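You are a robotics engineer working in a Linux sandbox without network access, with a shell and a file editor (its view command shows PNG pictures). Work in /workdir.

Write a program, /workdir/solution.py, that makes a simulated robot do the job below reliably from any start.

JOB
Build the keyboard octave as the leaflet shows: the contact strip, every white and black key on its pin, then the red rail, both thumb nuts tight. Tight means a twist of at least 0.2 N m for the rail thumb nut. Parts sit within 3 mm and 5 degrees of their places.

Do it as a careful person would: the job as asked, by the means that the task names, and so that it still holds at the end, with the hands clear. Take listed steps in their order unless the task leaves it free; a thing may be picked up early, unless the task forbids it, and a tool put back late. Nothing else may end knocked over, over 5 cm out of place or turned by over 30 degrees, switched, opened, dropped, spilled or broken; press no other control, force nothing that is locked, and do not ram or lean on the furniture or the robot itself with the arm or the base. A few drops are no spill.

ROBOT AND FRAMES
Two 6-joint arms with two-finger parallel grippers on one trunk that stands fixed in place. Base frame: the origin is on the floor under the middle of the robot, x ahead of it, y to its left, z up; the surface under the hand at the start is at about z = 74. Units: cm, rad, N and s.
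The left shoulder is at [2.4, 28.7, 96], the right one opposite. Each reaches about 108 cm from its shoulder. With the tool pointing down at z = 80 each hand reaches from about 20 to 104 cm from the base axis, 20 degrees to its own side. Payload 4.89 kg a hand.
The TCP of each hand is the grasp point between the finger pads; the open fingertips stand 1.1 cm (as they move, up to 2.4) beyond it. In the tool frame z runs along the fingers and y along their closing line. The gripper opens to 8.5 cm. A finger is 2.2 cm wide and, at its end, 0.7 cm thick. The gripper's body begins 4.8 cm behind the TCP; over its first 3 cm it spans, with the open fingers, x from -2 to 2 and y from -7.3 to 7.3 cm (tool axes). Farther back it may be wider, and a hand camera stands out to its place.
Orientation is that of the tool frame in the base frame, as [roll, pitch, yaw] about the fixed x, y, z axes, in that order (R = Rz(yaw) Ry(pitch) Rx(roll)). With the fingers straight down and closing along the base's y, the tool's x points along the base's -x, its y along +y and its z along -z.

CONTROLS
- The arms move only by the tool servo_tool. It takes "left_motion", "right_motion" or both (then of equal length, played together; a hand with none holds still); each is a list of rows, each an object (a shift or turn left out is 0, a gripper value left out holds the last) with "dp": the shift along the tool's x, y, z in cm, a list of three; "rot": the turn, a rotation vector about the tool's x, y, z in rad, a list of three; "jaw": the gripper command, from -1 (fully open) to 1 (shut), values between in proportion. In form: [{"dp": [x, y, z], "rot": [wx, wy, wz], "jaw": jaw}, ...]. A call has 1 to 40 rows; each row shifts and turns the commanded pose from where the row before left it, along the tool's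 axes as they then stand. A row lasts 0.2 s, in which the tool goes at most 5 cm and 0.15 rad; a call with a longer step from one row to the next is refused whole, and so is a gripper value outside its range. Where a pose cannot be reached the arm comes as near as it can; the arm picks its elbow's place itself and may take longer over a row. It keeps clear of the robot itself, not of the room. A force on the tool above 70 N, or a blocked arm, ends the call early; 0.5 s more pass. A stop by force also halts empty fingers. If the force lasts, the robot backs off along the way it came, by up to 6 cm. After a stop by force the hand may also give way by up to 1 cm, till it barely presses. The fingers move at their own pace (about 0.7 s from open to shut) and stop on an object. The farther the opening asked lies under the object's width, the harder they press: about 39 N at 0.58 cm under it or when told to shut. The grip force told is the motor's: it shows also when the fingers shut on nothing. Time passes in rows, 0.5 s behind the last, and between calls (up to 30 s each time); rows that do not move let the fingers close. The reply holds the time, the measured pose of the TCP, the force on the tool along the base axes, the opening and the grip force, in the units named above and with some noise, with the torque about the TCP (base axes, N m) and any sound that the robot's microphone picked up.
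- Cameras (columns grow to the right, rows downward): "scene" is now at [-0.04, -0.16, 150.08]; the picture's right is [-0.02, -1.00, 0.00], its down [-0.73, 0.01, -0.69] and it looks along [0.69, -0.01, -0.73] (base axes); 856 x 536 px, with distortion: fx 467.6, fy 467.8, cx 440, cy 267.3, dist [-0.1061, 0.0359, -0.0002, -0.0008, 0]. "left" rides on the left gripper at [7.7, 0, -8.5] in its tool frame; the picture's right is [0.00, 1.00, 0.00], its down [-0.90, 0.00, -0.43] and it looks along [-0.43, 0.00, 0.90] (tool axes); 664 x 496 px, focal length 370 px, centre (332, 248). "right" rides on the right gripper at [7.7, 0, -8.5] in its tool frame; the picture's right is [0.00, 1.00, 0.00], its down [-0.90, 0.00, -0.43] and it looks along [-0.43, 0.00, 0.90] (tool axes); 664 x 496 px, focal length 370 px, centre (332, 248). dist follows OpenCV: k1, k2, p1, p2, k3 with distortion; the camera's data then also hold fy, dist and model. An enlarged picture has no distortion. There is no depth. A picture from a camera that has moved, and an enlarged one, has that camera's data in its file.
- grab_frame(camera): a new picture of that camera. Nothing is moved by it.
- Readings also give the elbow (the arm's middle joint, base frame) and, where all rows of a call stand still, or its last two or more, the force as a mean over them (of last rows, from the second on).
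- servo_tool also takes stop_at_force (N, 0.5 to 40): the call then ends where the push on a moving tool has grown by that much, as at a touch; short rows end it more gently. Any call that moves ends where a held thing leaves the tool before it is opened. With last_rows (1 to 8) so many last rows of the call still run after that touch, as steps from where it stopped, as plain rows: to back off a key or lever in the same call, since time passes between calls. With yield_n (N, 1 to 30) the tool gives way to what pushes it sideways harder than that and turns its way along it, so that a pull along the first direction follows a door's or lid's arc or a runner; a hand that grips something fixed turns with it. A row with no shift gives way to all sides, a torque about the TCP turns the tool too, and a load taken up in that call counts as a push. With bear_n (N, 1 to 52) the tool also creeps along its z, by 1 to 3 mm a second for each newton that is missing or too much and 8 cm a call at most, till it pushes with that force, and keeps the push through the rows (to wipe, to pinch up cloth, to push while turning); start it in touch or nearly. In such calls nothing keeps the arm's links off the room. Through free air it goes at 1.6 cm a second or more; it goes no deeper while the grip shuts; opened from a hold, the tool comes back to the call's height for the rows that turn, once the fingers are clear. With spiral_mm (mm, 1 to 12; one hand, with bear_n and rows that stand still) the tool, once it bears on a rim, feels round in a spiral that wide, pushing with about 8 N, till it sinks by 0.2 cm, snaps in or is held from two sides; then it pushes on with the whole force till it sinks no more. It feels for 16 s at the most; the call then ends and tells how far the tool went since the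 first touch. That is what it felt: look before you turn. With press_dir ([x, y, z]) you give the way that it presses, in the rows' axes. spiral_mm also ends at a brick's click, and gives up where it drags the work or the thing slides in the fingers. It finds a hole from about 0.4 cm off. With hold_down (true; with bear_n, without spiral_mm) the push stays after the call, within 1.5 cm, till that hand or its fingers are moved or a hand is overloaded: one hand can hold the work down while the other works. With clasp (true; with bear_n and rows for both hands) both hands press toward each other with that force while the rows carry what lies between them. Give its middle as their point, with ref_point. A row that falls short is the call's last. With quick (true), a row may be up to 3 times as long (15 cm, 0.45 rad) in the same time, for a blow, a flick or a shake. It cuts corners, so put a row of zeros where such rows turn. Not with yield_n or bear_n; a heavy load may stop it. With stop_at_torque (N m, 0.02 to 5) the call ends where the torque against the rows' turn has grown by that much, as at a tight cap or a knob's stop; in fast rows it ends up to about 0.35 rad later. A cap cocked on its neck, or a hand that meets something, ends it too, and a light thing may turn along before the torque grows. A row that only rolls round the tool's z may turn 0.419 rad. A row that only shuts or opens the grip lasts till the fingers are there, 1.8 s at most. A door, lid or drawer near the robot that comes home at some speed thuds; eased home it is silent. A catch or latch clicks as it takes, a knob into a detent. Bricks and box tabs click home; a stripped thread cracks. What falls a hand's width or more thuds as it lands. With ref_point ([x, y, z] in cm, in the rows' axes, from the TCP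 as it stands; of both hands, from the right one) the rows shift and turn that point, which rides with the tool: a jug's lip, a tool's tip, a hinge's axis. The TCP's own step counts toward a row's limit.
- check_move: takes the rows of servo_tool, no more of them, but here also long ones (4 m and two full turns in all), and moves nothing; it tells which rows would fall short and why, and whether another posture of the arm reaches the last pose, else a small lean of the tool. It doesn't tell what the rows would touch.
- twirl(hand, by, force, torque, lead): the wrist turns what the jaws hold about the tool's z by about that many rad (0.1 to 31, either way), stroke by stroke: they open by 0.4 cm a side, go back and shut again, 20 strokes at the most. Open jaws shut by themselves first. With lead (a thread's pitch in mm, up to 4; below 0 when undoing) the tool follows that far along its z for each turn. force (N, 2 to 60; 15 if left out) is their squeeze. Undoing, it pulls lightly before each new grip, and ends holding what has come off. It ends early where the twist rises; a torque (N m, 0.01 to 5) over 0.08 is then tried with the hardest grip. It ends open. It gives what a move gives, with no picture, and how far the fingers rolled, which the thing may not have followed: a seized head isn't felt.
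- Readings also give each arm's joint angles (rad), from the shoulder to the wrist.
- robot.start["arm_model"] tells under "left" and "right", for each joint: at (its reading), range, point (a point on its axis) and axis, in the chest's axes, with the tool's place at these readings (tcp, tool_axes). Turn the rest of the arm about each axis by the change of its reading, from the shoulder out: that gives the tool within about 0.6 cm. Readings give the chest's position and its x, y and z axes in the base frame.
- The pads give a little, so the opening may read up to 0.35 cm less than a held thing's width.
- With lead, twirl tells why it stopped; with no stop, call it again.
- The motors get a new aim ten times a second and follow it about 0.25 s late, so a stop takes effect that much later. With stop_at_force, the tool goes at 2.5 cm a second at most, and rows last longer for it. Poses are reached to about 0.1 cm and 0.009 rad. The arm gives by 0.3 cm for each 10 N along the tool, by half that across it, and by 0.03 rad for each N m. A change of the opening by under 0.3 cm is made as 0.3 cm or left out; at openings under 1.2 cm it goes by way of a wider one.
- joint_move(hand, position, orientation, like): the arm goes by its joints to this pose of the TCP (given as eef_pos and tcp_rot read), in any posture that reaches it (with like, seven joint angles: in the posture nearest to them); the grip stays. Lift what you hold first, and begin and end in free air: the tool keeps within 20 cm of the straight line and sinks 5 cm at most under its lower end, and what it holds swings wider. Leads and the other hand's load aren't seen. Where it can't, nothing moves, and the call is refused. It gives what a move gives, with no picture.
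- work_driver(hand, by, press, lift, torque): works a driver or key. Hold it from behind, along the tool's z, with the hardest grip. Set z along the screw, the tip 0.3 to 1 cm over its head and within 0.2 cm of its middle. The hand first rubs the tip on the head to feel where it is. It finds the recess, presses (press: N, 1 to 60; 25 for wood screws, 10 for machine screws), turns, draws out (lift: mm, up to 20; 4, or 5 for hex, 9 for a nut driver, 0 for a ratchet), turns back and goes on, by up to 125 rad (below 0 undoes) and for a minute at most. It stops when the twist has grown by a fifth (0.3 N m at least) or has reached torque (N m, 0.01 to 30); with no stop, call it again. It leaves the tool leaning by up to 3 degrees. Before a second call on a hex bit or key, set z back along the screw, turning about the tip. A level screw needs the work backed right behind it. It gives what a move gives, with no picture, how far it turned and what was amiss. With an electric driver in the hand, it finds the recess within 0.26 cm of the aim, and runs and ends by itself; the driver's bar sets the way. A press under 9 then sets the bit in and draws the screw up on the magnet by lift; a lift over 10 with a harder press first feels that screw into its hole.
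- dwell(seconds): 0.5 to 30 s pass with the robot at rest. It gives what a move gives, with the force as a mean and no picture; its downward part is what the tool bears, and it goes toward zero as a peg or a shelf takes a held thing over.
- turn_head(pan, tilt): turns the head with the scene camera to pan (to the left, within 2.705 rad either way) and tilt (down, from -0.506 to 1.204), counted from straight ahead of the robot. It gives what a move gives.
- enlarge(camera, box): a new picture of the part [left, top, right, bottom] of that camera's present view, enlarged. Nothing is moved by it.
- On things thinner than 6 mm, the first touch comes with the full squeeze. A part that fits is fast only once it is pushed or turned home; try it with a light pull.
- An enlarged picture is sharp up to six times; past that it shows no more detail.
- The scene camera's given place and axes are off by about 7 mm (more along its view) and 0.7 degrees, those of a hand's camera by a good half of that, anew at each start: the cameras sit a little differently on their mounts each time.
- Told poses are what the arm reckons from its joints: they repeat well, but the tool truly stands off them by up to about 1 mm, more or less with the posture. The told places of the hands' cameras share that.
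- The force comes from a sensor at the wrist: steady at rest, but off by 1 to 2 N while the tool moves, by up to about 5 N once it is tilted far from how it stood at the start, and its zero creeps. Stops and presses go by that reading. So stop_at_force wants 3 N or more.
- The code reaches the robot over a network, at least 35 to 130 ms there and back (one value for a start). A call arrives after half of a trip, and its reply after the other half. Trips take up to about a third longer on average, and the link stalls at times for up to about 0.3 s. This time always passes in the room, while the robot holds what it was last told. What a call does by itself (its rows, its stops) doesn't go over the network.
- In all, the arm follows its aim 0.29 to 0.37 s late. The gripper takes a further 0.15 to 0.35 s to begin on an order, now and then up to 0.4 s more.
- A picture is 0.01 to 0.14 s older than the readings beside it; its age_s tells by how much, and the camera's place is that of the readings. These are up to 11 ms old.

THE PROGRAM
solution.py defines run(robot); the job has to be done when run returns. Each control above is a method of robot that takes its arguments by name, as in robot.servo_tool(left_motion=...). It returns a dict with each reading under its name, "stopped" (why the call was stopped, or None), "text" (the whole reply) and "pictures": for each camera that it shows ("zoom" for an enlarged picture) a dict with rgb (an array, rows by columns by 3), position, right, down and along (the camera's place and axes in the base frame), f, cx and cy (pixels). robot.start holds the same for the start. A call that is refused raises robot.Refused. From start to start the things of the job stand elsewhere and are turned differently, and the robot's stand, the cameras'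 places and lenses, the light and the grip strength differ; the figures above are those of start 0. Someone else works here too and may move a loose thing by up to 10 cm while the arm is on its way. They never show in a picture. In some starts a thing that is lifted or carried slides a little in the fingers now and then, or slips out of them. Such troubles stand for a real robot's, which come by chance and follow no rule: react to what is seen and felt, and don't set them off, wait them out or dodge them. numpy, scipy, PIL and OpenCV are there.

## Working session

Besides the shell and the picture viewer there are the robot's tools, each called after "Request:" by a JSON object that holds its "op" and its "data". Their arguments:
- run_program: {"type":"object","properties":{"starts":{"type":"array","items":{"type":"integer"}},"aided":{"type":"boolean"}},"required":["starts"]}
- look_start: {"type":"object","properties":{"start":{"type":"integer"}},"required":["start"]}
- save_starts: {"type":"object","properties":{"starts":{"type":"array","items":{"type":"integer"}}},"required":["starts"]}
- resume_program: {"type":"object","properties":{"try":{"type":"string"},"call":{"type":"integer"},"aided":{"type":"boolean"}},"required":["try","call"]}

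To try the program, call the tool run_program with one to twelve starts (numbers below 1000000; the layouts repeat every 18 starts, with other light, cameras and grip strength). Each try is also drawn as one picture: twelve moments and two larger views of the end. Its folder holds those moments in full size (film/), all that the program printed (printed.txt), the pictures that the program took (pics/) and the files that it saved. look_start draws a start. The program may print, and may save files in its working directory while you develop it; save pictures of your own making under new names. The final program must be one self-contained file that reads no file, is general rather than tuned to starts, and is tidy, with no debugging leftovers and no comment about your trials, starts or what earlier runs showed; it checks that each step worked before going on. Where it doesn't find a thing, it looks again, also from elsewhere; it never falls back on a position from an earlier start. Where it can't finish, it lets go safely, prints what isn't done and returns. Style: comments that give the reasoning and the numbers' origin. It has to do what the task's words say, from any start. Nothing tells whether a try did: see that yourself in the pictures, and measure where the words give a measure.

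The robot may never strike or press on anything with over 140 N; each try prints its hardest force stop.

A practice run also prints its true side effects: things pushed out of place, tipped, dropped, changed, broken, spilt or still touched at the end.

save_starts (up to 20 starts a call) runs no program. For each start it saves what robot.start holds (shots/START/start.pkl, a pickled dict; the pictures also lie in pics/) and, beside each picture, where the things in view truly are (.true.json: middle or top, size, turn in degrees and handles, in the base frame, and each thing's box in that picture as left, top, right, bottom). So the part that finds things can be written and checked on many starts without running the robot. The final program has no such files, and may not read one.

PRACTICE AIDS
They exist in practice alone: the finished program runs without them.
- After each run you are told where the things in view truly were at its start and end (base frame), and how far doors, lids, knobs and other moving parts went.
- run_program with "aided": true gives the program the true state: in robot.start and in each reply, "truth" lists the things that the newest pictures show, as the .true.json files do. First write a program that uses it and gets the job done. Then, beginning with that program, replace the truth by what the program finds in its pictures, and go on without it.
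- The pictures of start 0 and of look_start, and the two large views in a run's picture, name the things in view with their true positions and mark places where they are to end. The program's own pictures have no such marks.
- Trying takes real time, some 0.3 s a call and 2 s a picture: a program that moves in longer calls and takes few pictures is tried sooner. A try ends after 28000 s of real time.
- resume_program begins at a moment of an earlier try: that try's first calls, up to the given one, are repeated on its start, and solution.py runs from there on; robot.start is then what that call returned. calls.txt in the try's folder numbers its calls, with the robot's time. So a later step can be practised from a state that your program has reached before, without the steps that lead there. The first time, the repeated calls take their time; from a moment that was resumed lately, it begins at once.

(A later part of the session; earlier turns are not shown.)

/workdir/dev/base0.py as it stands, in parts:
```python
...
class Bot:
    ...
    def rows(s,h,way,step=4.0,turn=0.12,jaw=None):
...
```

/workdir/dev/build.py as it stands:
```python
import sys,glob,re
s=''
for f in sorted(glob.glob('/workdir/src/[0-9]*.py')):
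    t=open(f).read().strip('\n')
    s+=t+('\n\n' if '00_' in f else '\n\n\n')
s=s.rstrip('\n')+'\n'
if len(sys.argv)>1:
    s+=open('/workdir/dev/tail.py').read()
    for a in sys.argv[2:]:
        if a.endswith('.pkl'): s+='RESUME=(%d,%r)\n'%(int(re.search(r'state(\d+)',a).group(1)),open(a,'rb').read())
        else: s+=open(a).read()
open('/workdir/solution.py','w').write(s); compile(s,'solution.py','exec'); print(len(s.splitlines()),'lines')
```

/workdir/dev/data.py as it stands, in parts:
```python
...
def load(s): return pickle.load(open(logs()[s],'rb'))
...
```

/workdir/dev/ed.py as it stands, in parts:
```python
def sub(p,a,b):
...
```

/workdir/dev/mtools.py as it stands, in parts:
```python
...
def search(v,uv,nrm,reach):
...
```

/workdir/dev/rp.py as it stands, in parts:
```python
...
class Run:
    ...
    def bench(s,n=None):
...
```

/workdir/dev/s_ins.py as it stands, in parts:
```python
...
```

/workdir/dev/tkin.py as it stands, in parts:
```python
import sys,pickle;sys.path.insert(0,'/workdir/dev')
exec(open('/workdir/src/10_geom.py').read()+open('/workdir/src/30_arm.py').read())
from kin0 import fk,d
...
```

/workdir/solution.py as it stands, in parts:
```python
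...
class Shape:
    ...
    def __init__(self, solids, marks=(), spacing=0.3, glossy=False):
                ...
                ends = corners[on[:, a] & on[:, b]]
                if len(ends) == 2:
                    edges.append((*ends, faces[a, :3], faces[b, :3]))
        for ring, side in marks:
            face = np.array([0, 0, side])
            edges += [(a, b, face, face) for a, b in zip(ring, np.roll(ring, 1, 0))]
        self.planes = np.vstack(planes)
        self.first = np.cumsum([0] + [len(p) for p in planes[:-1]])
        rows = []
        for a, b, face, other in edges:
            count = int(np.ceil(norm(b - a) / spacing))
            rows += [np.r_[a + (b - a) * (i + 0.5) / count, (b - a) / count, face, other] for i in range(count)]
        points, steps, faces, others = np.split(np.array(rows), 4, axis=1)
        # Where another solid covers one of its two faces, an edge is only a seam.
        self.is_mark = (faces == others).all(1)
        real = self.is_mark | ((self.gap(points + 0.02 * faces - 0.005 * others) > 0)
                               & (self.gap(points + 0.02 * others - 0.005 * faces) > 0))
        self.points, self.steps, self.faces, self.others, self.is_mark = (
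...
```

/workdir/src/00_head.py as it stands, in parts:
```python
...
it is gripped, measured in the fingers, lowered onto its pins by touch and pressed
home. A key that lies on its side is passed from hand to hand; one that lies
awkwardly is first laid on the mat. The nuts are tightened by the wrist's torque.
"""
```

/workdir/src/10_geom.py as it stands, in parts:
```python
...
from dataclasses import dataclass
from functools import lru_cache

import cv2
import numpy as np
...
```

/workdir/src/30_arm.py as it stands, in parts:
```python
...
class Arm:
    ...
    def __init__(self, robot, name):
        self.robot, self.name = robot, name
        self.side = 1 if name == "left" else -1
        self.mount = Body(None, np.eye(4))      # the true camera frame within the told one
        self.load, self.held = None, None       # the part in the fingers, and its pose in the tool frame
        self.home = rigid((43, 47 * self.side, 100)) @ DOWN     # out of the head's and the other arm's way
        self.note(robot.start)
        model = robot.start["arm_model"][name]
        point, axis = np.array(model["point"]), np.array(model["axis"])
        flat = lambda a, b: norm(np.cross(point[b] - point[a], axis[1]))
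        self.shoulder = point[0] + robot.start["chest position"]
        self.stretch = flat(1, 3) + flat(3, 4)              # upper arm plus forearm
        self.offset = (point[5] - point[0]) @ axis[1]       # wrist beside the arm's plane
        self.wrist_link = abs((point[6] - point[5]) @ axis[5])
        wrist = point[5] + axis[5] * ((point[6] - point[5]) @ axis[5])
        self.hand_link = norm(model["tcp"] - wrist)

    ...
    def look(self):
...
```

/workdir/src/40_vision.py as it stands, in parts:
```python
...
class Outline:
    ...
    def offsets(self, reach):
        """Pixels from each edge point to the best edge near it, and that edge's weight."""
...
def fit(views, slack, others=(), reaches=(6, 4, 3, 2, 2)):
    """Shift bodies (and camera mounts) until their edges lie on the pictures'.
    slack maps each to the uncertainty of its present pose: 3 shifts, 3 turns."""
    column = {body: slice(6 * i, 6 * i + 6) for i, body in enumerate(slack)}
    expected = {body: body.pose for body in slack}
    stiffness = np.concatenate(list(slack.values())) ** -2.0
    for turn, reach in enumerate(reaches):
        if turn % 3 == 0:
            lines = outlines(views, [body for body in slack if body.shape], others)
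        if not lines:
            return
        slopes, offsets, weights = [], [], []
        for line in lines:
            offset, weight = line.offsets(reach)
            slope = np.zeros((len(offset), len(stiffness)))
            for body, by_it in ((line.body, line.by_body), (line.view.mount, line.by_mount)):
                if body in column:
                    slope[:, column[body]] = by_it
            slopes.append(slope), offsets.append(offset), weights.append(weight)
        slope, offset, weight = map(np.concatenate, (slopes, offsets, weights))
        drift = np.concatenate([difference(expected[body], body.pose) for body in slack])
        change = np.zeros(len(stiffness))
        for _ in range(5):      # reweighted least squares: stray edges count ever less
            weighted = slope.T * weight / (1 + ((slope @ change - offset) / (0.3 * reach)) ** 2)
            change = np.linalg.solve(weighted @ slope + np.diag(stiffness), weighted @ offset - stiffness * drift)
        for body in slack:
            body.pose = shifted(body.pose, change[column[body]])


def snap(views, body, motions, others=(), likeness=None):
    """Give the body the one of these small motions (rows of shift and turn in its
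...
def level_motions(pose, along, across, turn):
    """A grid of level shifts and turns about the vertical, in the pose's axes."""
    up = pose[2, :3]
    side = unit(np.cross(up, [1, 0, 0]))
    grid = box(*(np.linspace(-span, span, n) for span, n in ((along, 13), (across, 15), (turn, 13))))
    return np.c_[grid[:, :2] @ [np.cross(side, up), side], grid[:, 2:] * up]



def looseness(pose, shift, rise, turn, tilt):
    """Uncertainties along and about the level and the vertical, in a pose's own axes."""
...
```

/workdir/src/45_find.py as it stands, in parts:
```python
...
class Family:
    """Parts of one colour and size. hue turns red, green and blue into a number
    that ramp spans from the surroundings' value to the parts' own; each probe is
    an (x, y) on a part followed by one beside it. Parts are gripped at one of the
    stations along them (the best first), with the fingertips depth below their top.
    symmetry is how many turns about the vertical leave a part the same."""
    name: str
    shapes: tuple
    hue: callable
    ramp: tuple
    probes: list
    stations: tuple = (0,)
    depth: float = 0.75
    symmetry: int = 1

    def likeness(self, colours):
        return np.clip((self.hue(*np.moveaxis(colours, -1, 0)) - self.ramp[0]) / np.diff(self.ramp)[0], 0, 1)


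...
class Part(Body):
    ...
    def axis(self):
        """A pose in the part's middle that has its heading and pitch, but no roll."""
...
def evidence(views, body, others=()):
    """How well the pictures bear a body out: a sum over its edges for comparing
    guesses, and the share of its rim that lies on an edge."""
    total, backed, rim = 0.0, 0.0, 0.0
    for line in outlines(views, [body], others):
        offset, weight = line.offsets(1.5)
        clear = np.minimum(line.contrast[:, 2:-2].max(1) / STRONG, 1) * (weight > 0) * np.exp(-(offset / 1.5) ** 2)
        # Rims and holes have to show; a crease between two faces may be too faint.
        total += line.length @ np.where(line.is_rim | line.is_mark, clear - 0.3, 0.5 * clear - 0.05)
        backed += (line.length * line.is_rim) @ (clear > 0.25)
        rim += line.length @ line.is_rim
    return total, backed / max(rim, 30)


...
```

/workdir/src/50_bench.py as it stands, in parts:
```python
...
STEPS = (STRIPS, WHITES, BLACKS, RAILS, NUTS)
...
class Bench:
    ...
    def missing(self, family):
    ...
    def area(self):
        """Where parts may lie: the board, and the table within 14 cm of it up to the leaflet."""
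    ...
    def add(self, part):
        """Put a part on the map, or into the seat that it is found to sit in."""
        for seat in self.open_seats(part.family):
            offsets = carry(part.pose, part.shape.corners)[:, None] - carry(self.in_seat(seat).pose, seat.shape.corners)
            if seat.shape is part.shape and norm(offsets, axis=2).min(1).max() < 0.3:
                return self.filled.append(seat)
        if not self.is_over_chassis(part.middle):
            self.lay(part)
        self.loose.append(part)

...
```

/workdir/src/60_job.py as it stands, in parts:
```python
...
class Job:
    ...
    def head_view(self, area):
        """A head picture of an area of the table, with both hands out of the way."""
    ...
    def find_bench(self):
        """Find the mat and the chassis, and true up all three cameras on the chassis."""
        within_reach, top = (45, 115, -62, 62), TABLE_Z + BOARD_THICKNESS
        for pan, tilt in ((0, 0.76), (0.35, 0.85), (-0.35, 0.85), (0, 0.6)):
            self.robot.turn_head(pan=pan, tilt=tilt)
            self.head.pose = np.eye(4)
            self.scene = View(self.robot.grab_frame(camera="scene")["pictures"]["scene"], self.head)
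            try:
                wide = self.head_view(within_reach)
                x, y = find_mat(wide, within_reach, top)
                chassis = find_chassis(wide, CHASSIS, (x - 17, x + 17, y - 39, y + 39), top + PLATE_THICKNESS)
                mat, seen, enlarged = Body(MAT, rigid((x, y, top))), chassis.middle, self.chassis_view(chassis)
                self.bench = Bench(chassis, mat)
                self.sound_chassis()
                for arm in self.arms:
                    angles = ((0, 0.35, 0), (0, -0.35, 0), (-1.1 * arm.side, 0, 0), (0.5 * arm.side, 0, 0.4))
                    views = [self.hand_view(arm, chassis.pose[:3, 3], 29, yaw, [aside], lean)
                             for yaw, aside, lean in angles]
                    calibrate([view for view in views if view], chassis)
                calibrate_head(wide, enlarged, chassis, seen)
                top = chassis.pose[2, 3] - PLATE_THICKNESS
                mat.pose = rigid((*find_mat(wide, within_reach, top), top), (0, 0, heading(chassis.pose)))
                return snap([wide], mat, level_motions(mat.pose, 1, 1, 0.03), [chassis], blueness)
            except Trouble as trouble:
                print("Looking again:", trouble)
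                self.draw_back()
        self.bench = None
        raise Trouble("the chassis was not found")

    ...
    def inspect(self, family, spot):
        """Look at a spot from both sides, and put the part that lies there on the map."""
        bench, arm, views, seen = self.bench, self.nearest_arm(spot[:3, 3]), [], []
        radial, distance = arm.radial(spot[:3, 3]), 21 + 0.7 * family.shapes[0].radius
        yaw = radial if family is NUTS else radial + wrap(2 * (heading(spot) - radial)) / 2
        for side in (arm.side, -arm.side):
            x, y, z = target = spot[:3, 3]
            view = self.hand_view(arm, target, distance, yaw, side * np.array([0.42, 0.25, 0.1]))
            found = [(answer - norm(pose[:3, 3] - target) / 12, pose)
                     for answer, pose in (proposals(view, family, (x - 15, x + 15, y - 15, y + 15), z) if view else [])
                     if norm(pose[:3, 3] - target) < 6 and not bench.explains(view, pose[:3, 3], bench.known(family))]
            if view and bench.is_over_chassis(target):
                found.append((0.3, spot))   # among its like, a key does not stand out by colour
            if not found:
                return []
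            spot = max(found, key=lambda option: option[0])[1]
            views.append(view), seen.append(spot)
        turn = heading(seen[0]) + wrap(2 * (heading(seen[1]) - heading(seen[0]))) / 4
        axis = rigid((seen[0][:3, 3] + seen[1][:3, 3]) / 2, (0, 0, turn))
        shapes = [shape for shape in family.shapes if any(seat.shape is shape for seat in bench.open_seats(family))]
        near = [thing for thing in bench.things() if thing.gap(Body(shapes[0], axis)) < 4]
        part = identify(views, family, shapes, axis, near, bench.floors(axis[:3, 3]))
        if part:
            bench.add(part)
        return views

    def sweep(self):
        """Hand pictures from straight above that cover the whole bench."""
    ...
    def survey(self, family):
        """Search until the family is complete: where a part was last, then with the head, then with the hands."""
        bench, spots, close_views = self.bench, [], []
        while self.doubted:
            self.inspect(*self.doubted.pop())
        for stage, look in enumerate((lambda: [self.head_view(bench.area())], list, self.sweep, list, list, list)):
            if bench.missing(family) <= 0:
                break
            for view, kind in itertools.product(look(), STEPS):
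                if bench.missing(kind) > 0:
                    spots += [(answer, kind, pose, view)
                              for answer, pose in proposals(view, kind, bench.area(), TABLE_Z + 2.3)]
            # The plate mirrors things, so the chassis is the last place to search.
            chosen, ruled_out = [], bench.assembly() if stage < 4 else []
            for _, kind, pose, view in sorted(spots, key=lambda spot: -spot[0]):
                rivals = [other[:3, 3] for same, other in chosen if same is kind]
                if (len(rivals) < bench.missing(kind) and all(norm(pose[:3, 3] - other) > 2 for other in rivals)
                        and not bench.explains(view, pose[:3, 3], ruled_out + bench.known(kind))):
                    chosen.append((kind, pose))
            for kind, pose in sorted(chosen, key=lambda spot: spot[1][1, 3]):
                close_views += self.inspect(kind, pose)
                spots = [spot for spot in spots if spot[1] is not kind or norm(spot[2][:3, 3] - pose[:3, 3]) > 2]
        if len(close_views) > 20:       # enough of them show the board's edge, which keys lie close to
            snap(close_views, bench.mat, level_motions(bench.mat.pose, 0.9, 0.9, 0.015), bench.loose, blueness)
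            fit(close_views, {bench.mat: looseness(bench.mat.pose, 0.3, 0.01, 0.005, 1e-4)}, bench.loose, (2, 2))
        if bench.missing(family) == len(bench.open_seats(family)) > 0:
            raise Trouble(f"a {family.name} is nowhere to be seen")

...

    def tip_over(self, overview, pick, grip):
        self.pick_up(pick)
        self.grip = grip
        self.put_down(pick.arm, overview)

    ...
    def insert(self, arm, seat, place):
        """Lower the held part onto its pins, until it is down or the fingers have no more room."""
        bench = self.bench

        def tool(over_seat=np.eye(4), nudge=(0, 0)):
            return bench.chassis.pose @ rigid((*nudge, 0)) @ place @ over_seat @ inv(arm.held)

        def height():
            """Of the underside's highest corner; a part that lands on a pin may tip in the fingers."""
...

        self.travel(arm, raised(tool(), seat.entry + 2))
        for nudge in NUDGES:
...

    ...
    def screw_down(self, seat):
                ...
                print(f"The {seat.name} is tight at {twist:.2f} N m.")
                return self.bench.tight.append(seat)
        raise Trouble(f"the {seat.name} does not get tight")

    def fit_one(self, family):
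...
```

```bash
cd /workdir; export OMP_NUM_THREADS=1; python dev/s_ins.py '019_*' black 2>&1 | cut -c1-200 | tail -50; for s in 20 30; do grep -B6 -A8 "fingers missed" runs/019_start$s/trace.txt | cut -c1-220; done; for s in 25 29; do grep -B8 -A3 "slid too far" runs/019_start$s/trace.txt | cut -c1-220; done
```

```text
start20 black key A sharp  r x-1.6 z1.41 lean0.15 | OK(-0.04 0.01 z0.57 y-0.1) pressed 0.04
start20 black key G sharp  r x0.0 z1.25 lean0.00  | OK(-0.09 -0.03 z1.08 y0.0) pressed 0.04
start20 black key F sharp  r x0.0 z1.25 lean0.00  | OK(-0.14 -0.07 z1.02 y-0.2) pressed 0.04
start20 black key D sharp  r x-1.6 z1.25 lean0.00 | OK(0.00 0.04 z0.67 y-0.2) pressed 0.03
start20 black key C sharp  l x0.0 z1.25 lean0.00  | OK(0.01 -0.01 z1.20 y0.0) pressed 0.07

start25 black key A sharp  r x0.0 z1.25 lean0.00  | OK(0.07 -0.01 z0.62 y-0.0) pressed 0.04
start25 black key G sharp  r x0.0 z1.25 lean0.00  | OK(-0.02 -0.01 z1.14 y-0.1) pressed 0.03
start25 black key F sharp  r x0.0 z1.25 lean0.00  | OK(-0.02 0.01 z1.29 y0.1) pressed 0.03
start25 black key C sharp  l x0.0 z1.25 lean0.00  | OK(-0.02 0.01 z0.75 y0.1) pressed 0.03
start25 black key D sharp  l x0.0 z1.25 lean0.00  | OK(-0.20 -0.01 z1.48 y-0.1) FAIL d too far in the fingers
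start25 black key D sharp  l x0.0 z1.25 lean0.00  | OK(-0.06 -0.02 z1.25 y0.0) pressed 0.04

start28 black key A sharp  r x-1.6 z1.55 lean0.30 | OK(0.07 -0.07 z0.73 y0.1) pressed 0.02
start28 black key G sharp  r x0.0 z1.25 lean0.00  | OK(-0.04 -0.03 z1.16 y-0.0) pressed 0.05
start28 black key F sharp  r x-1.6 z1.25 lean0.00 | OK(0.04 0.02 z1.16 y-0.1) pressed 0.03
start28 black key D sharp  r x0.0 z1.41 lean0.15  | OK(-0.05 -0.03 z0.71 y0.1) pressed 0.03
start28 black key C sharp  r x-1.6 z1.41 lean0.15 | OK(-0.02 0.05 z1.18 y-0.0) pressed 0.04

start29 black key A sharp  l x0.0 z1.25 lean0.00  | OK(0.01 0.01 z0.67 y-0.3) pressed 0.06
start29 black key G sharp  r x0.0 z1.25 lean0.00  | OK(-0.08 -0.00 z1.16 y0.2) pressed 0.13
start29 black key F sharp  r x0.0 z1.25 lean0.00  | OK(-0.10 0.04 z1.19 y-0.3) pressed 0.12
start29 black key D sharp  r x-1.6 z1.25 lean0.00 | OK(-0.02 0.04 z0.67 y0.1) pressed 0.13
start29 black key C sharp  l x0.0 z1.25 lean0.00  | FAIL d too far in the fingers
start29 black key C sharp  l x0.0 z1.25 lean0.00  | OK(0.04 0.10 z1.26 y0.7) pressed 0.05

start30 black key A sharp  r x0.0 z1.25 lean0.00  | OK(-0.04 0.03 z0.70 y0.2) pressed 0.04
start30 black key G sharp  r x0.0 z1.25 lean0.00  | OK(0.12 -0.04 z1.58 y-0.1) OK(-0.06 0.04 z1.32 y-0.0) pressed 0.05
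start30 black key F sharp  r x0.0 z1.25 lean0.00  | OK(-0.01 0.06 z1.15 y-0.3) pressed 0.01
start30 black key D sharp  r x0.0 z1.25 lean0.00  | OK(0.02 0.01 z0.70 y0.3) pressed 0.07
start30 black key C sharp  r x0.0 z1.25 lean0.00  | OK(-0.04 0.03 z1.01 y0.0) pressed 0.06

start39 black key A sharp  r x0.0 z1.25 lean0.00  | OK(0.05 0.04 z0.62 y-0.3) pressed 0.07
start39 black key G sharp  r x0.0 z1.25 lean0.00  | OK(-0.03 -0.01 z1.13 y0.2) pressed 0.08
start39 black key F sharp  r x0.0 z1.25 lean0.00  | OK(-0.11 0.00 z1.22 y-0.2) pressed 0.05
start39 black key C sharp  l x0.0 z1.25 lean0.00  | OK(-0.07 0.02 z0.70 y0.0) pressed 0.12
start39 black key D sharp  r x-1.6 z1.25 lean0.00 | OK(0.02 -0.01 z1.19 y0.1) pressed 0.06
[103 246]   load [ 0.06  0.04  0.09  0.16  0.08 -0.08] ev [0.82 0.69 0.94 0.91] REL [-0.06  0.06  3.68 -0.48  0.19 -0.1 ] ch [80.99  3.98] -0.1 open 1.99 [82.7, 4.0, 79.7] yaw-90.0 tilt1
[107 251]   load [ 0.04  0.09  0.1   0.21  0.15 -0.09] ev [0.83 0.38 0.93 0.93] REL [-0.03 -0.02  0.32 -0.04  0.17 -0.07] ch [80.97  3.97] -0.1 open 1.99 [82.7, 3.9, 76.3] yaw-90.0 tilt0
[111 258]    stop row 10 (left hand): the force on the tool changed by as much as  [82.76, 3.98, 79.02] [-0.2, 0.2, 1.3]
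[112 259]   pressed 0.54
[112 259] state saved; filled 1
[112 259] take white key1 [ 72.03 -12.96  75.96] h3 r0 p-0 r x1.0 z1.05 lean0.00 fl0 sl0.00 pl0.60 w1.09
[117 271]   ! take the fingers missed a white key
[117 271]   took: refit [ 0.01  0.03  0.01 -0.   -0.03 -0.03] open 0.00 off [ 0.01 -0.01  0.01 -0.09  0.14 -0.22] true twice notche [79.2, -19.7, 76.0] yaw-91.0 tilt0
[117 271] recover
[122 278]   chassis [80.97  3.97]
[122 278] state saved; filled 1
[122 278] survey white key
[126 285] inspect white key [ 72.04 -12.93] -> []
[132 314] inspect white key [ 79.48 -19.46] -> [('white key1 [ 79.25 -19.62  75.98] h-1 r0 p0', 'true twice notche [79.2, -19.7, 76.0] yaw-91.0 tilt0')]
[132 314]  missing [0, 0, 0, 0, 0] mat [78.98  4.04 75.08]
[192 401]   load [-0.    0.1  -0.01 -0.06  0.38  0.12] ev [0.95 0.99 0.94 0.92] REL [-0.02  0.02  3.72 -0.26  0.55  0.01] ch [80.95 -1.02] 0.0 open 1.68 81.0, -1.1, 81.3] yaw-90.0 tilt1
[196 408]   load [-0.02  0.08  0.01 -0.02  0.35  0.01] ev [0.98 1.   0.93 0.91] REL [ 0.01 -0.02  0.27 -0.34  0.24 -0.07] ch [80.95 -1.01] -0.0 open 1.68 81.0, -1.1, 77.9] yaw-90.0 tilt1
[200 415]    stop row 13 (right hand): the force on the tool changed by as much as [82.07, -0.8, 80.85] [0.7, 0.6, 1.0]
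[201 416]   pressed 0.05
[201 416] state saved; filled 6
[201 416] take white key0 [71.98 32.39 75.93] h3 r0 p0 l x1.0 z1.05 lean0.00 fl0 sl0.00 pl0.60 w1.66
[206 428]   ! take the fingers missed a white key
[206 428]   took: refit [ 0.02 -0.    0.01  0.   -0.1   0.03] open 0.00 off [-0.04 -0.02  0.05  0.21 -0.07 -0.14] true right notche [70.7, 23.3, 76.0] yaw-81.0 tilt0
[206 428] recover
[211 434]   chassis [80.95 -1.01]
[211 434] state saved; filled 6
[211 434] survey white key
[213 439] inspect white key [72.   32.39] -> []
[219 448] inspect white key [70.97 23.72] -> [('white key0 [70.72 23.23 75.91] h9 r0 p0', 'true right notche [70.7, 23.3, 76.0] yaw-81.0 tilt0')]
[219 448]  missing [0, 0, 0, 0, 0] mat [78.97 -1.03 75.01]
[375 806]  missing [0, 0, 0, 0, 0] mat [78.91 -0.94 75.01]
[375 806] state saved; filled 12
[375 806] take black key0 [68.97 13.08 76.46] h-0 r0 p-0 l x0.0 z1.25 lean0.00 fl0 sl0.00 pl0.60 w1.10
[379 816]   took: refit [ 0.01  0.02  0.    0.   -0.11 -0.14] open 1.15 off [-0.08 -0.03  0.05  0.09  0.22 -0.29] true loose black  [69.0, 13.0, 76.6] yaw-90.0 tilt2
[380 817] insert black key D sharp [2.45 3.54 1.  ]
[383 820]   load [-0.12 -0.03  0.02  0.29  0.24 -0.04] ev [0.82 0.89 0.92 0.94] REL [-0.08 -0.05  3.89  0.38  0.13 -0.53] ch [80.97 -1.04] 0.1 open 1.15 [83.4, 2.5, 82.1] yaw-90.0 tilt2
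[387 828]   load [-0.32 -0.05  0.29  0.26  0.85  0.02] ev [0.96 0.93 0.94 0.95] REL [-0.2  -0.01  1.48 -0.18  0.85 -0.09] ch [80.94 -1.02] 0.1 open 1.15 [83.4, 2.5, 79.4] yaw-90.0 tilt1
[390 830]   load [-0.35 -0.05  0.26  0.28  0.97  0.2 ] ev [0.93 1.   0.95 0.94] REL [-0.2   0.01  2.53 -0.04  0.97  0.11] ch [80.93 -1.04] 0.1 open 1.15 [83.4, 2.5, 80.5] yaw-90.0 tilt1
[390 830]   ! insert the black key D sharp has slid too far in the fingers
[390 830] recover
[395 840]   chassis [80.93 -1.04]
[395 840] put_down left
[338 722] survey black key
[342 726] inspect black key [ 71.03 -16.06] -> [('black key0 [ 71.02 -16.15  76.51] h-0 r0 p0', 'true loose black  [71.0, -16.1, 76.5] yaw-90.0 tilt0')]
[342 726]  missing [0, 0, 0, 0, 0] mat [79.05  3.97 75.06]
[342 726] state saved; filled 12
[342 726] take black key0 [ 71.02 -16.15  76.51] h-0 r0 p0 l x0.0 z1.25 lean0.00 fl0 sl0.00 pl0.60 w1.10
[347 741]   took: refit [ 0.2   0.06 -0.   -0.01  0.08 -0.11] open 1.15 off [-0.04  0.03 -0.02 -0.1   0.03  0.2 ] true loose black  [71.0, -16.1, 76.6] yaw-91.0 tilt1
[348 742] insert black key C sharp [2.45 5.89 1.  ]
[351 746]   load [-0.44 -0.03  0.3  -0.93  0.94 -0.26] ev [0.93 1.   0.86 0.9 ] REL [-0.59 -0.06  4.1  -1.02  1.05 -0.21] ch [81.15  3.98] -0.0 open 1.12 [83.2, 9.9, 81.9] yaw-90.0 tilt1
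[351 746]   ! insert the black key C sharp has slid too far in the fingers
[351 746] recover
[356 756]   chassis [81.15  3.98]
[356 756] put_down left
```

View /workdir/runs/019_start39/film.png

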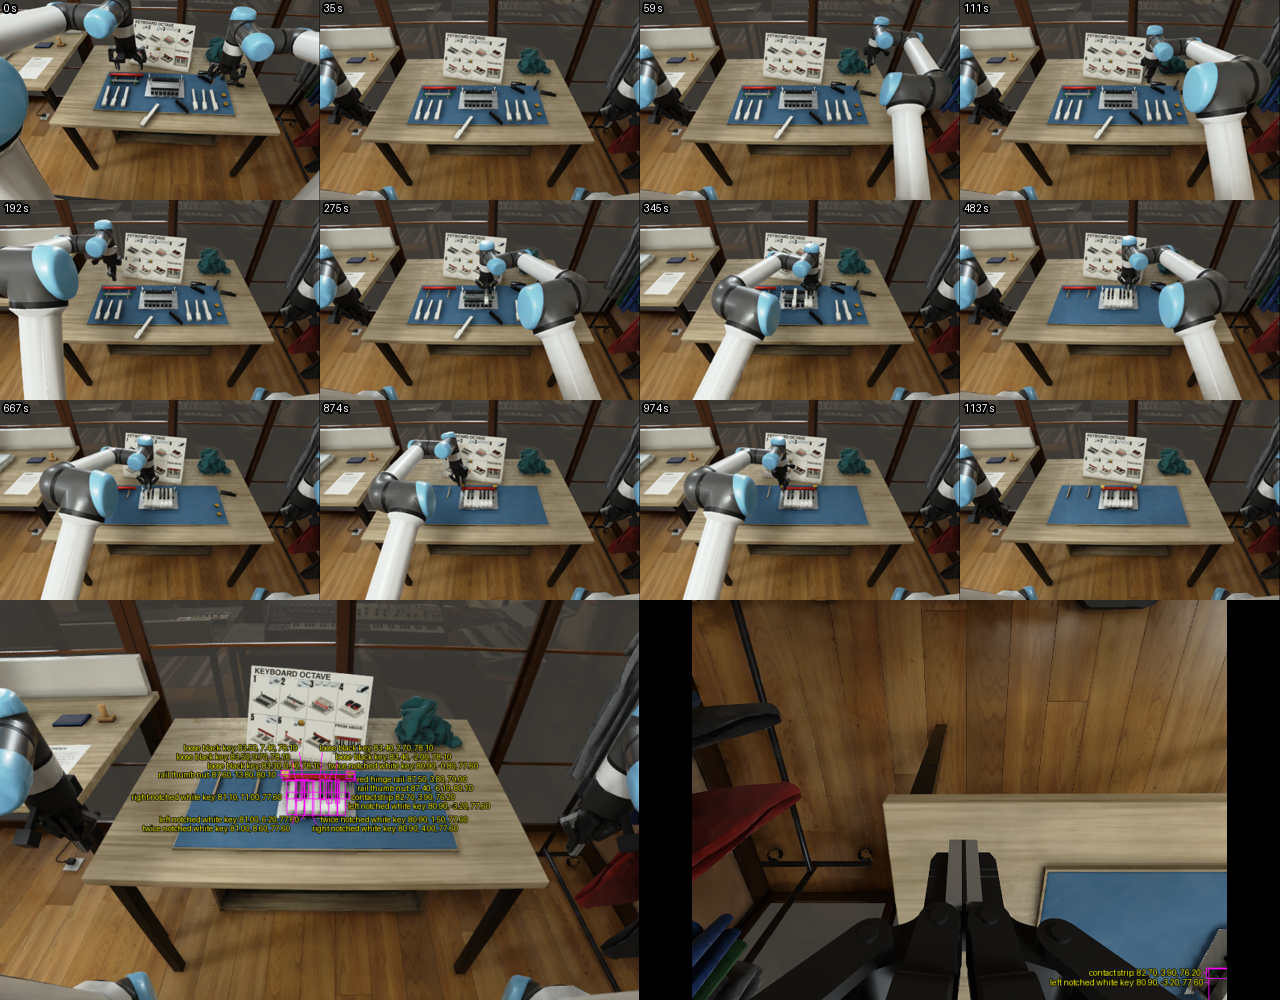

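```bash
cd /workdir; export OMP_NUM_THREADS=1; rm -rf src_bak4; cp -r src src_bak4; cat > /tmp/e2.py <<'EOF'
exec(open('/workdir/dev/ed.py').read())
sub('00_head.py','''home. A key that lies on its side is passed from hand to hand; one that lies
awkwardly is first laid on the mat. The nuts are tightened by the wrist's torque.
''','''home. A key that lies on its side is passed from hand to hand; one that lies
awkwardly is first laid on the mat. The nuts are tightened by the wrist's torque.
A part that has been moved, missed or dropped is searched for and taken anew.
''')
sub('10_geom.py','''from functools import lru_cache
''','''from functools import lru_cache
from typing import Callable
''')
sub('45_find.py','hue: callable','hue: Callable')
sub('30_arm.py','''        flat = lambda a, b: norm(np.cross(point[b] - point[a], axis[1]))
        self.shoulder = point[0] + robot.start["chest position"]
        self.stretch = flat(1, 3) + flat(3, 4)              # upper arm plus forearm
''','''        links = point[[3, 4]] - point[[1, 3]]               # upper arm and forearm
        self.shoulder = point[0] + robot.start["chest position"]
        self.stretch = norm(np.cross(links, axis[1]), axis=1).sum()
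''')
sub('40_vision.py','''        slopes, offsets, weights = [], [], []
''','''        rows = []
''')
sub('40_vision.py','''            slopes.append(slope), offsets.append(offset), weights.append(weight)
        slope, offset, weight = map(np.concatenate, (slopes, offsets, weights))
''','''            rows.append((slope, offset, weight))
        slope, offset, weight = map(np.concatenate, zip(*rows))
''')
sub('40_vision.py','''grid[:, 2:] * up]



def''','''grid[:, 2:] * up]


def''')
sub('45_find.py','''        clear = np.minimum(line.contrast''','''        plain = np.minimum(line.contrast''')
sub('45_find.py','''clear - 0.3, 0.5 * clear - 0.05)''','''plain - 0.3, 0.5 * plain - 0.05)''')
sub('45_find.py','''@ (clear > 0.25)''','''@ (plain > 0.25)''')
sub('50_bench.py','''                return self.filled.append(seat)
''','''                self.filled.append(seat)
                return
''')
sub('60_job.py','''                return snap([wide], mat, level_motions(mat.pose, 1, 1, 0.03), [chassis], blueness)
''','''                snap([wide], mat, level_motions(mat.pose, 1, 1, 0.03), [chassis], blueness)
                return
''')
sub('60_job.py','''            views.append(view), seen.append(spot)
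''','''            views.append(view)
            seen.append(spot)
''')
sub('60_job.py','''        for stage, look in enumerate((lambda: [self.head_view(bench.area())], list, self.sweep, list, list, list)):
            if bench.missing(family) <= 0:
                break
            for view, kind in itertools.product(look(), STEPS):
''','''        for stage in range(6):      # a stage without new pictures tries the next best spots of the old ones
            if bench.missing(family) <= 0:
                break
            views = [self.head_view(bench.area())] if stage == 0 else self.sweep() if stage == 2 else []
            for view, kind in itertools.product(views, STEPS):
''')
sub('60_job.py','''                return self.bench.tight.append(seat)
''','''                self.bench.tight.append(seat)
                return
''')
sub('60_job.py','''            except Trouble as trouble:
                print("Setback:", trouble)''','''            except (Trouble, self.robot.Refused) as trouble:
                print("Setback:", trouble)''')
sub('60_job.py','''        """Look at a spot from both sides, and put the part that lies there on the map."""''','''        """Look at a spot from both sides, and put the part that lies there on the map. Gives the views."""''')
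sub('60_job.py','''        """Lower the held part onto its pins, until it is down or the fingers have no more room."""''','''        """Lower the held part onto its pins, until it is down or the fingers have no more room.
        Gives the tool's pose for the part fully seated."""''')
sub('60_job.py','''    def tip_over(self, overview, pick, grip):
''','''    def tip_over(self, overview, pick, grip):
        """Set a nut down a quarter turn nearer upright than it was picked up."""
''')
EOF
python /tmp/e2.py && python dev/build.py && python dev/names.py | tail -3; python -m pycodestyle --max-line-length=120 solution.py 2>&1 | head; python -m pyflakes solution.py 2>&1 | head -3
python - <<'EOF'
import re,pickle,sys
s=open('/workdir/solution.py').read()
print('4+ newlines',len(re.findall(r'\n{4,}',s)),'trailing ws',len(re.findall(r' +\n',s)))
print([l for l in s.splitlines() if re.search(r'\bopen\(|truth|trial|earlier|start \d|debug|TODO|pickle',l)])
ns={}; exec(s,ns)
class R: start=pickle.load(open('/workdir/shots/0/start.pkl','rb'))
a=ns['Arm'](R,'left'); print(a.stretch)
import glob
old={}
for f in sorted(glob.glob('/workdir/src_bak4/[1-9]*.py')): exec(open(f).read(),old)
print(old['Arm'](R,'left').stretch)
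EOF
grep -n "#" solution.py | cut -c1-170 | sed -n 1,140p
```

```text
1762 lines
unused globals {'key_seat', 'run', 'STUD_Y', '_'}
unused methods []
long []
python3.13: No module named pycodestyle
python3.13: No module named pyflakes
4+ newlines 0 trailing ws 0
[]
81.70930274227278
81.7093027422728
29:# ----------------------------------------------------------------------------
30:# Poses are 4 x 4 matrices; lengths are in cm and angles in rad.
31:# ----------------------------------------------------------------------------
91:DOWN = rot_y(np.pi)     # fingers down, closing along y, camera on the robot's side
94:# ----------------------------------------------------------------------------
95:# Shapes. One model of each thing serves for fitting it to pictures, for
96:# telling what it hides, and for keeping clear of it.
97:# ----------------------------------------------------------------------------
138:        # Where another solid covers one of its two faces, an edge is only a seam.
191:# All sizes below were measured in the hand cameras' pictures. A part's frame
192:# lies in the middle of its underside, with x along it, toward a key's hole.
213:# The chassis' frame lies in the middle of its plate's top, with x toward the pins and y
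214:# toward the low notes. An octave is 16.5 cm wide, and the pins stand half a white key apart.
218:     box((5.3, 7.8), (-8.3, 8.3), (0, 1.0)),                        # bar that carries the pins
219:     box((-2.2, -1.4), (-8.3, 8.3), (0, 1.0))]                      # bar that the keys rest on
223:        peg(1.7, 8.8 * side, (0, 1.35), 0.16),                      # pin for the strip
228:# The hand camera's nominal place in the tool frame (columns: right, down, along).
258:# ----------------------------------------------------------------------------
259:# Arms
260:# ----------------------------------------------------------------------------
272:        self.mount = Body(None, np.eye(4))      # the true camera frame within the told one
273:        self.load, self.held = None, None       # the part in the fingers, and its pose in the tool frame
274:        self.home = rigid((43, 47 * self.side, 100)) @ DOWN     # out of the head's and the other arm's way
278:        links = point[[3, 4]] - point[[1, 3]]               # upper arm and forearm
281:        self.offset = (point[5] - point[0]) @ axis[1]       # wrist beside the arm's plane
301:        # The opening of a firm grip reads a little less than it is.
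400:# ----------------------------------------------------------------------------
401:# Vision. Colour templates propose where parts lie; their shapes are then fitted
402:# to the edges in one or more pictures, which gives poses to about half a mm.
403:# ----------------------------------------------------------------------------
405:USUAL_MAT = (4.4, 4.7, 4.9)     # the mat's log colour at the cameras' usual exposure
406:FAINT, STRONG = 0.035, 0.2      # contrast per pixel: just above the grain, and a plain edge
418:        self.centre = np.array([picture["cx"], picture["cy"]]) - 0.5    # pixel middles are whole numbers
420:        # In logarithms a contrast is the same in any light; the 25 keeps the grain of dark areas down.
422:        # Colours are counted from the blue mat's, which takes out exposure and colour cast.
446:            # Only lines that pass through the body's bounding sphere need the exact test.
461:        flattest = 0.95 if shape.glossy else 0.6    # cosine of the least bend that shows
465:        # The two edges of a face seen edge-on cannot be told apart. Of a matt
466:        # face the rim shows; a glossy one mirrors what is beyond, so its crease does.
499:        # The logarithm would pull a blurred edge toward its dark side, so it is located in plain brightness.
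538:        for _ in range(5):      # reweighted least squares: stray edges count ever less
553:        # An edge counts from up to three pixels away, ever less, so that none falls between two motions.
602:# Counted from the mat, log colours are about: white (1.05, 0.75, 0.5), wood (0.8, 0.4, 0.05),
603:# black (-0.7, -1, -1.2), green (-0.4, 0, -0.6), red (0.7, -0.7, -1) and brass (0.6, 0, -0.9).
609:                depth=1.65)     # below its taper, on which it would roll by up to 5 degrees
617:# The chassis' plate mirrors the room, bright or dark; it shows as a rectangle that is not blue.
642:CELL = 0.25     # of the maps that pictures are turned into
659:    hue = np.pad(np.where(seen, hue, 0.3), margin, constant_values=0.3)    # hidden: no verdict
673:        # A sure answer is a plateau; take its middle.
691:        # Rims and holes have to show; a crease between two faces may be too faint.
749:        return -np.inf      # it has settled on edges of things that are known already
750:    # Any three long edges look much alike, and a key seldom rests on an edge.
821:        # The errors of two views add up to as much as 2.5 cm, also in distance.
864:    x, y, z = grip.pose[:3, :3].T       # the tool's axes in the part's
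868:    # One view tells little of a small part's depth, so the grip's own counts for much there.
879:# ----------------------------------------------------------------------------
880:# The bench: what lies where, and where each part belongs.
881:# ----------------------------------------------------------------------------
883:TABLE_Z = 74.0                  # as stated for the surface under the hands
885:# These four are in the frame of the mat, which covers all but a rim of a wooden board.
889:BACKDROP = Shape([box((27.5, 60), (-60, 25), (-BOARD_THICKNESS, 28))], spacing=200)     # kept free for the leaflet
910:# The leaflet's order. As on any keyboard C and F are notched on the right, E and B on the left.
917:         # A nut slides onto its stud until 0.6 above the rail, where the thread begins.
933:        self.loose = []                     # parts that lie about
934:        self.filled, self.tight = [], []    # seats that hold their part, and those whose nut is tight
996:        doubtful = 0.15 if part.family.symmetry == 1 else 0.3       # a flat part hardly shows its roll
1003:            sunk += BOARD_THICKNESS         # these two are laid out on sticks as thick as the board
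1008:# ----------------------------------------------------------------------------
1009:# Grips. All that a shape allows are listed once, the plainest first; a plan is
1010:# the first of them that is in reach and clear of everything, at both ends.
1011:# ----------------------------------------------------------------------------
1013:APPROACH = 5.0      # the hand comes in straight from this far, after a last look
1018:    pose: np.ndarray    # of the tool in the part's frame, with the fingers shut on it
1020:    quarter: int        # which face of the part the hand comes from
1033:        # Close behind the board no finger fits beside such a key, but its raised part (7.55 long) fits the
1034:        # jaws lengthwise: a little askew, so that one pad passes its tail and the other its sloping front.
1045:            if quarter:     # the pads' lower corners stay above what the key lies on
1047:            # The width has to be the same if the pads land 0.2 farther either way.
1064:    play: float         # between each open pad and the part
1094:    # A nearly straight elbow is less exact, so those picks come last.
1099:NUT_OPENING = 3.6   # lets the pads pass round a nut's corners
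1100:RELEASE = 0.25      # each pad opens this far in the seat, where the next key is close by
1128:        # From the robot's side the camera looks along a key to its hole, and sees the chassis beyond.
1129:        # Nor is a white key pressed home at its head, which overhangs the bar.
1213:    ups = np.array([rot_x(quarter * np.pi / 2)[2, :3] for quarter in quarters])     # before and after, in its own axes
1217:        # As deep as it goes with the pads' corners 0.15 above the ground both times.
1242:            turn = 0.14 if lean > 0.01 else 0.3     # per row; only a pure roll may go faster
1243:            seconds = 4 * half * 0.2 / turn + 4     # there and back, and the jaws' time
1251:# ----------------------------------------------------------------------------
1252:# The job
1253:# ----------------------------------------------------------------------------
1255:TIGHT = 0.3         # N m; half as much again as asked, and under the 0.4 at which the pads ride off a nut
1256:PATIENCE = 600      # s without a part added; the slowest step, turning a key over, takes a third of it
1257:PITCH = 0.1         # of the studs' thread
1258:# Where to aim in turn when a part lands on its pins; a hole finds its pin from about 0.12 off.
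1266:        self.head = Body(None, np.eye(4))       # the head camera's mount
1267:        self.scene = None                       # the head's whole view, for aiming enlargements
1269:        self.doubted = []                       # (family, pose) of parts to look at again
1270:        self.grip = None                        # on the part that is being carried
1272:    # ------------------------------------------------------------------ moving
1291:            # Rising a little toward the robot keeps a stretched arm in reach.
1302:    # ----------------------------------------------------------------- looking
1340:        touching = chassis.pose @ rigid((1.7, 3 * arm.side, tip_reach(0))) @ DOWN     # between the two bars
1401:                found.append((0.3, spot))   # among its like, a key does not stand out by colour
1428:        for stage in range(6):      # a stage without new pictures tries the next best spots of the old ones
1436:            # The plate mirrors things, so the chassis is the last place to search.
1446:        if len(close_views) > 20:       # enough of them show the board's edge, which keys lie close to
1452:    # ---------------------------------------------------------------- handling
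1478:            if not -0.4 < arm.opening - pick.grip.width < 0.25:     # the pads give by up to 0.35
1543:    # -------------------------------------------------------------- assembling
1581:            # The rows of the second call start from a new reading, which takes out the joints' slack.
1585:                # It is on its pins but binds. The stop has let the hand give way, so go on from there.
1618:            if arm.opening < 1:     # no more than the stud
1643:        # The nut has 6.3 turns to go; the rest is for what the pads lose in each stroke.
```

```bash
cd /workdir; export OMP_NUM_THREADS=1; timeout 300 python dev/t_id.py dev/insp.pkl black 0 6 2>&1 | tail -6 | cut -c1-220
```

```text
OK  016_start18 298 [ 60.08 -27.67] | black key0 [ 60.05 -27.67  75.42] h-84 r0 p0 {'b': np.float64(0.85), 'a': 0.85} | was (array([ 60.64, -28.31,  74.41]), -83.0, 0.0, 0.0) | true (array([ 60.2, -27.6,  75.4]), -174.0,
??  016_start3 374 [83.92 -3.08] | None {'b': None, 'a': None} | was (array([81.49, -2.71, 77.51]), -5.0, -108.0, 0.0) | true (array([81.6, -1.8, 78.1]), -95.0, 0.0)
??  016_start3 473 [80.84 -2.63] | None {'b': None, 'a': None} | was (array([81.97, -3.38, 78.53]), 175.0, -152.0, -0.0) | true (array([81.6, -1.8, 78.1]), -95.0, 0.0)
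OK  017_start21 302 [ 95.19 -22.14] | black key0 [ 98.17 -22.75  74.46] h-97 r-90 p-0 {'b': np.float64(0.99), 'a': 0.94} | was (array([ 97.17, -22.48,  72.62]), -96.0, 34.0, 2.0) | true (array([ 98.3, -22.6,  74.6]), 4.0
good 20 of 24 time 3.802245765708333 8.616572328
black key 20 backed [0.85 0.91 0.92 0.92 0.92 0.93] alike [0.77 0.85 0.94 0.94]
```

```bash
cd /workdir; export OMP_NUM_THREADS=1; cat dev/t_id2.py; grep -n "" runs/016_start3/trace.txt | awk -F'[][ ]' '{print}' | sed -n '/^[0-9]*:\[3[5-9][0-9] /p' | cut -c1-230 | head -40; timeout 300 python dev/t_id2.py dev/insp.pkl 016_start3:374 016_start3:473 2>&1 | tail
```

```text
__name__='x'
exec(open('/workdir/dev/t_id.py').read())
C=pickle.load(open(sys.argv[1],'rb')); _m=merit; ims=[]
for a in sys.argv[2:]:
    run,n=a.split(':'); c=[c for c in C if c['run']==run and c['n']==int(n)][0]; log=[]
    def merit(v,p,o):
        m=_m(v,p,o); log.append((m,evidence(v,p,o),len(log),Part(p.shape,p.pose,p.family),o)); return m
    p,V,B,t=replay(c); print(run,n,'true',c['true'])
    log.sort(key=lambda x:-x[0])
    for m,e,i,q,o in log[:7]: print('  %3d %.0f ev %.0f %.2f'%(i,m,*e),pd(q),'low %.2f'%q.lowest)
    if log: ims+=[draw(v,[log[0][3]],1.5,log[0][4],crop=200) for v in V]
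mont(ims,4,'/workdir/pics/id2.png')
133:[350 642]   load [ 0.12  0.09  0.14  0.01  0.39 -0.04] ev [0.93 0.97 0.9  0.95] REL [ 0.01 -0.06  2.56  0.38  0.11  0.29] ch [81.13  4.12] -0.1 open 1.08 [83.5, 2.7, 80.7] yaw-90.0 tilt3
134:[354 647]   load [ 0.02  0.08  0.24 -0.22  1.03 -0.02] ev [0.94 0.94 0.9  0.95] REL [-0.02  0.1   0.5  -0.31  0.23 -0.15] ch [81.11  4.13] -0.2 open 1.08 [83.5, 2.9, 78.6] yaw-90.0 tilt3
135:[358 655]    stopped stopped in row 13 (right hand): the force on the tool changed by as much as was asked; the commanded pose now lies on the row's line, as far along as the tool got [83.49, 2.86, 81.96] [-0.1, 0.5, 1.0]
136:[359 656]   pressed 0.01
137:[359 656] state saved; filled 11
138:[361 660] take black key0 [83.97 -3.09 77.36] h180 r-58 p0 r x-1.3 z3.20 lean-0.00 fl0 sl0.12 pl0.60 w7.45
139:[365 700]    stopped stopped in row 1 (right hand): the held thing left the tool; the commanded pose is now the measured one [85.61, -4.58, 80.86] [-0.4, -0.1, 3.8]
140:[365 700]   ! take the fingers missed a black key
141:[365 700]   took: refit [ 0.04 -0.   -0.02 -0.    0.06  0.  ] open 0.00 off [ 0.    0.17 -0.98 -0.51  0.17  0.19] true loose black  [81.6, -1.8, 78.1] yaw-95.0 tilt0
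142:[365 700] recover
143:[370 707]   chassis [79.89  4.38]
144:[370 707] state saved; filled 11
145:[370 707] survey black key
146:[374 715] inspect black key [83.92 -3.08] -> [('black key0 [81.49 -2.71 77.51] h-5 r-108 p0', 'true loose black  [81.6, -1.8, 78.1] yaw-95.0 tilt0')]
147:[374 715]  missing [0, 0, 0, 0, 0] mat [79.05  4.08 75.03]
148:[374 715] state saved; filled 11
149:[376 721] take black key0 [ 98.37 -22.52  74.56] h-97 r-90 p0 r x-1.3 z3.37 lean0.00 fl0 sl0.00 pl0.60 w7.55
150:[380 761]   took: refit [-0.03  0.01 -0.08 -0.08 -0.28  0.  ] open 7.19 off [-0.05  0.03 -0.07  0.01 -0.08 -0.26] true loose black  [98.2, -22.3, 74.6] yaw-30.0 tilt90
151:[381 763] put_down right
152:[383 770]    stopped stopped in row 18 (right hand): the force on the tool changed by as much as was asked; the commanded pose now lies on the row's line, as far along as the tool got [67.76, -10.35, 77.18] [0.0, 0.8, 0.0]
153:[385 773] state saved; filled 11
154:[385 773] survey black key
155:[389 779] inspect black key [ 69.04 -11.85] -> [('black key0 [ 68.99 -11.97  75.58] h4 r-90 p-0', 'true loose black  [68.9, -12.1, 75.7] yaw16.0 tilt90')]
156:[389 779]  missing [0, 0, 0, 0, 0] mat [79.05  4.08 75.03]
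157:[389 779] state saved; filled 11
158:[391 784] turn_over r x-1.6 z1.45 lean0.00 fl0 sl0.00 pl0.60 w2.90 | l x4.0 z1.05 lean0.00 fl0 sl0.00 pl0.60 w1.10 [ 73.07 -15.92  79.53]
159:[391 784] take black key0 [ 68.99 -11.97  75.58] h4 r-90 p-0 r x-1.6 z1.45 lean0.00 fl0 sl0.00 pl0.60 w2.90
160:[395 822]   took: refit [ 0.06  0.   -0.   -0.03 -0.12  0.04] open 2.88 off [-0.04  0.04 -0.08 -0.23  0.07 -0.19] true loose black  [68.9, -12.0, 75.7] yaw-97.0 tilt90
161:[397 826] take black key0 [ 73.08 -14.97  80.61] h-0 r-45 p0 l x4.0 z1.05 lean0.00 fl0 sl0.00 pl0.60 w1.10
   88 4 ev 6 0.74 black key0 [85.74 -2.61 74.66] h63 r119 p7 low 73.00
   55 2 ev 4 0.51 black key0 [88.38 -2.41 69.76] h-125 r-148 p-14 low 67.72
016_start3 473 true ('loose black ', array([81.6, -1.8, 78.1]), -95.0, 0.0)
   24 215 ev 296 0.71 black key0 [81.55 -1.9  80.45] h-5 r-5 p-0 low 78.93
   48 203 ev 231 0.73 black key0 [82.15 -1.36 79.38] h-4 r-9 p-1 low 77.79
   72 192 ev 247 0.56 black key0 [81.54 -1.89 80.13] h-5 r3 p0 low 78.63
   28 186 ev 276 0.62 black key0 [81.7  -2.25 79.23] h-5 r119 p-0 low 78.12
   78 178 ev 218 0.49 black key0 [81.49 -1.88 80.08] h-5 r179 p0 low 78.60
   20 175 ev 216 0.49 black key0 [81.62 -1.89 80.08] h-5 r179 p0 low 78.61
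   86 175 ev 251 0.50 black key0 [81.61 -1.61 80.24] h175 r64 p0 low 79.09
```

```bash
cd /workdir; python dev/build.py; cp solution.py dev/final_v1.py; md5sum solution.py; tail -12 solution.py
```

```text
1762 lines
10552796792862f7db7c4c1f6e2f6c7d  solution.py
                    arm.move(raised(arm.pose, 5))
                self.park(arm)


def run(robot):
    job = Job(robot)
    try:
        job.build()
    finally:
        job.leave()
        undone = job.undone()
        print("Not done: " + ", ".join(undone) if undone else "The octave is built and both nuts are tight.")
```

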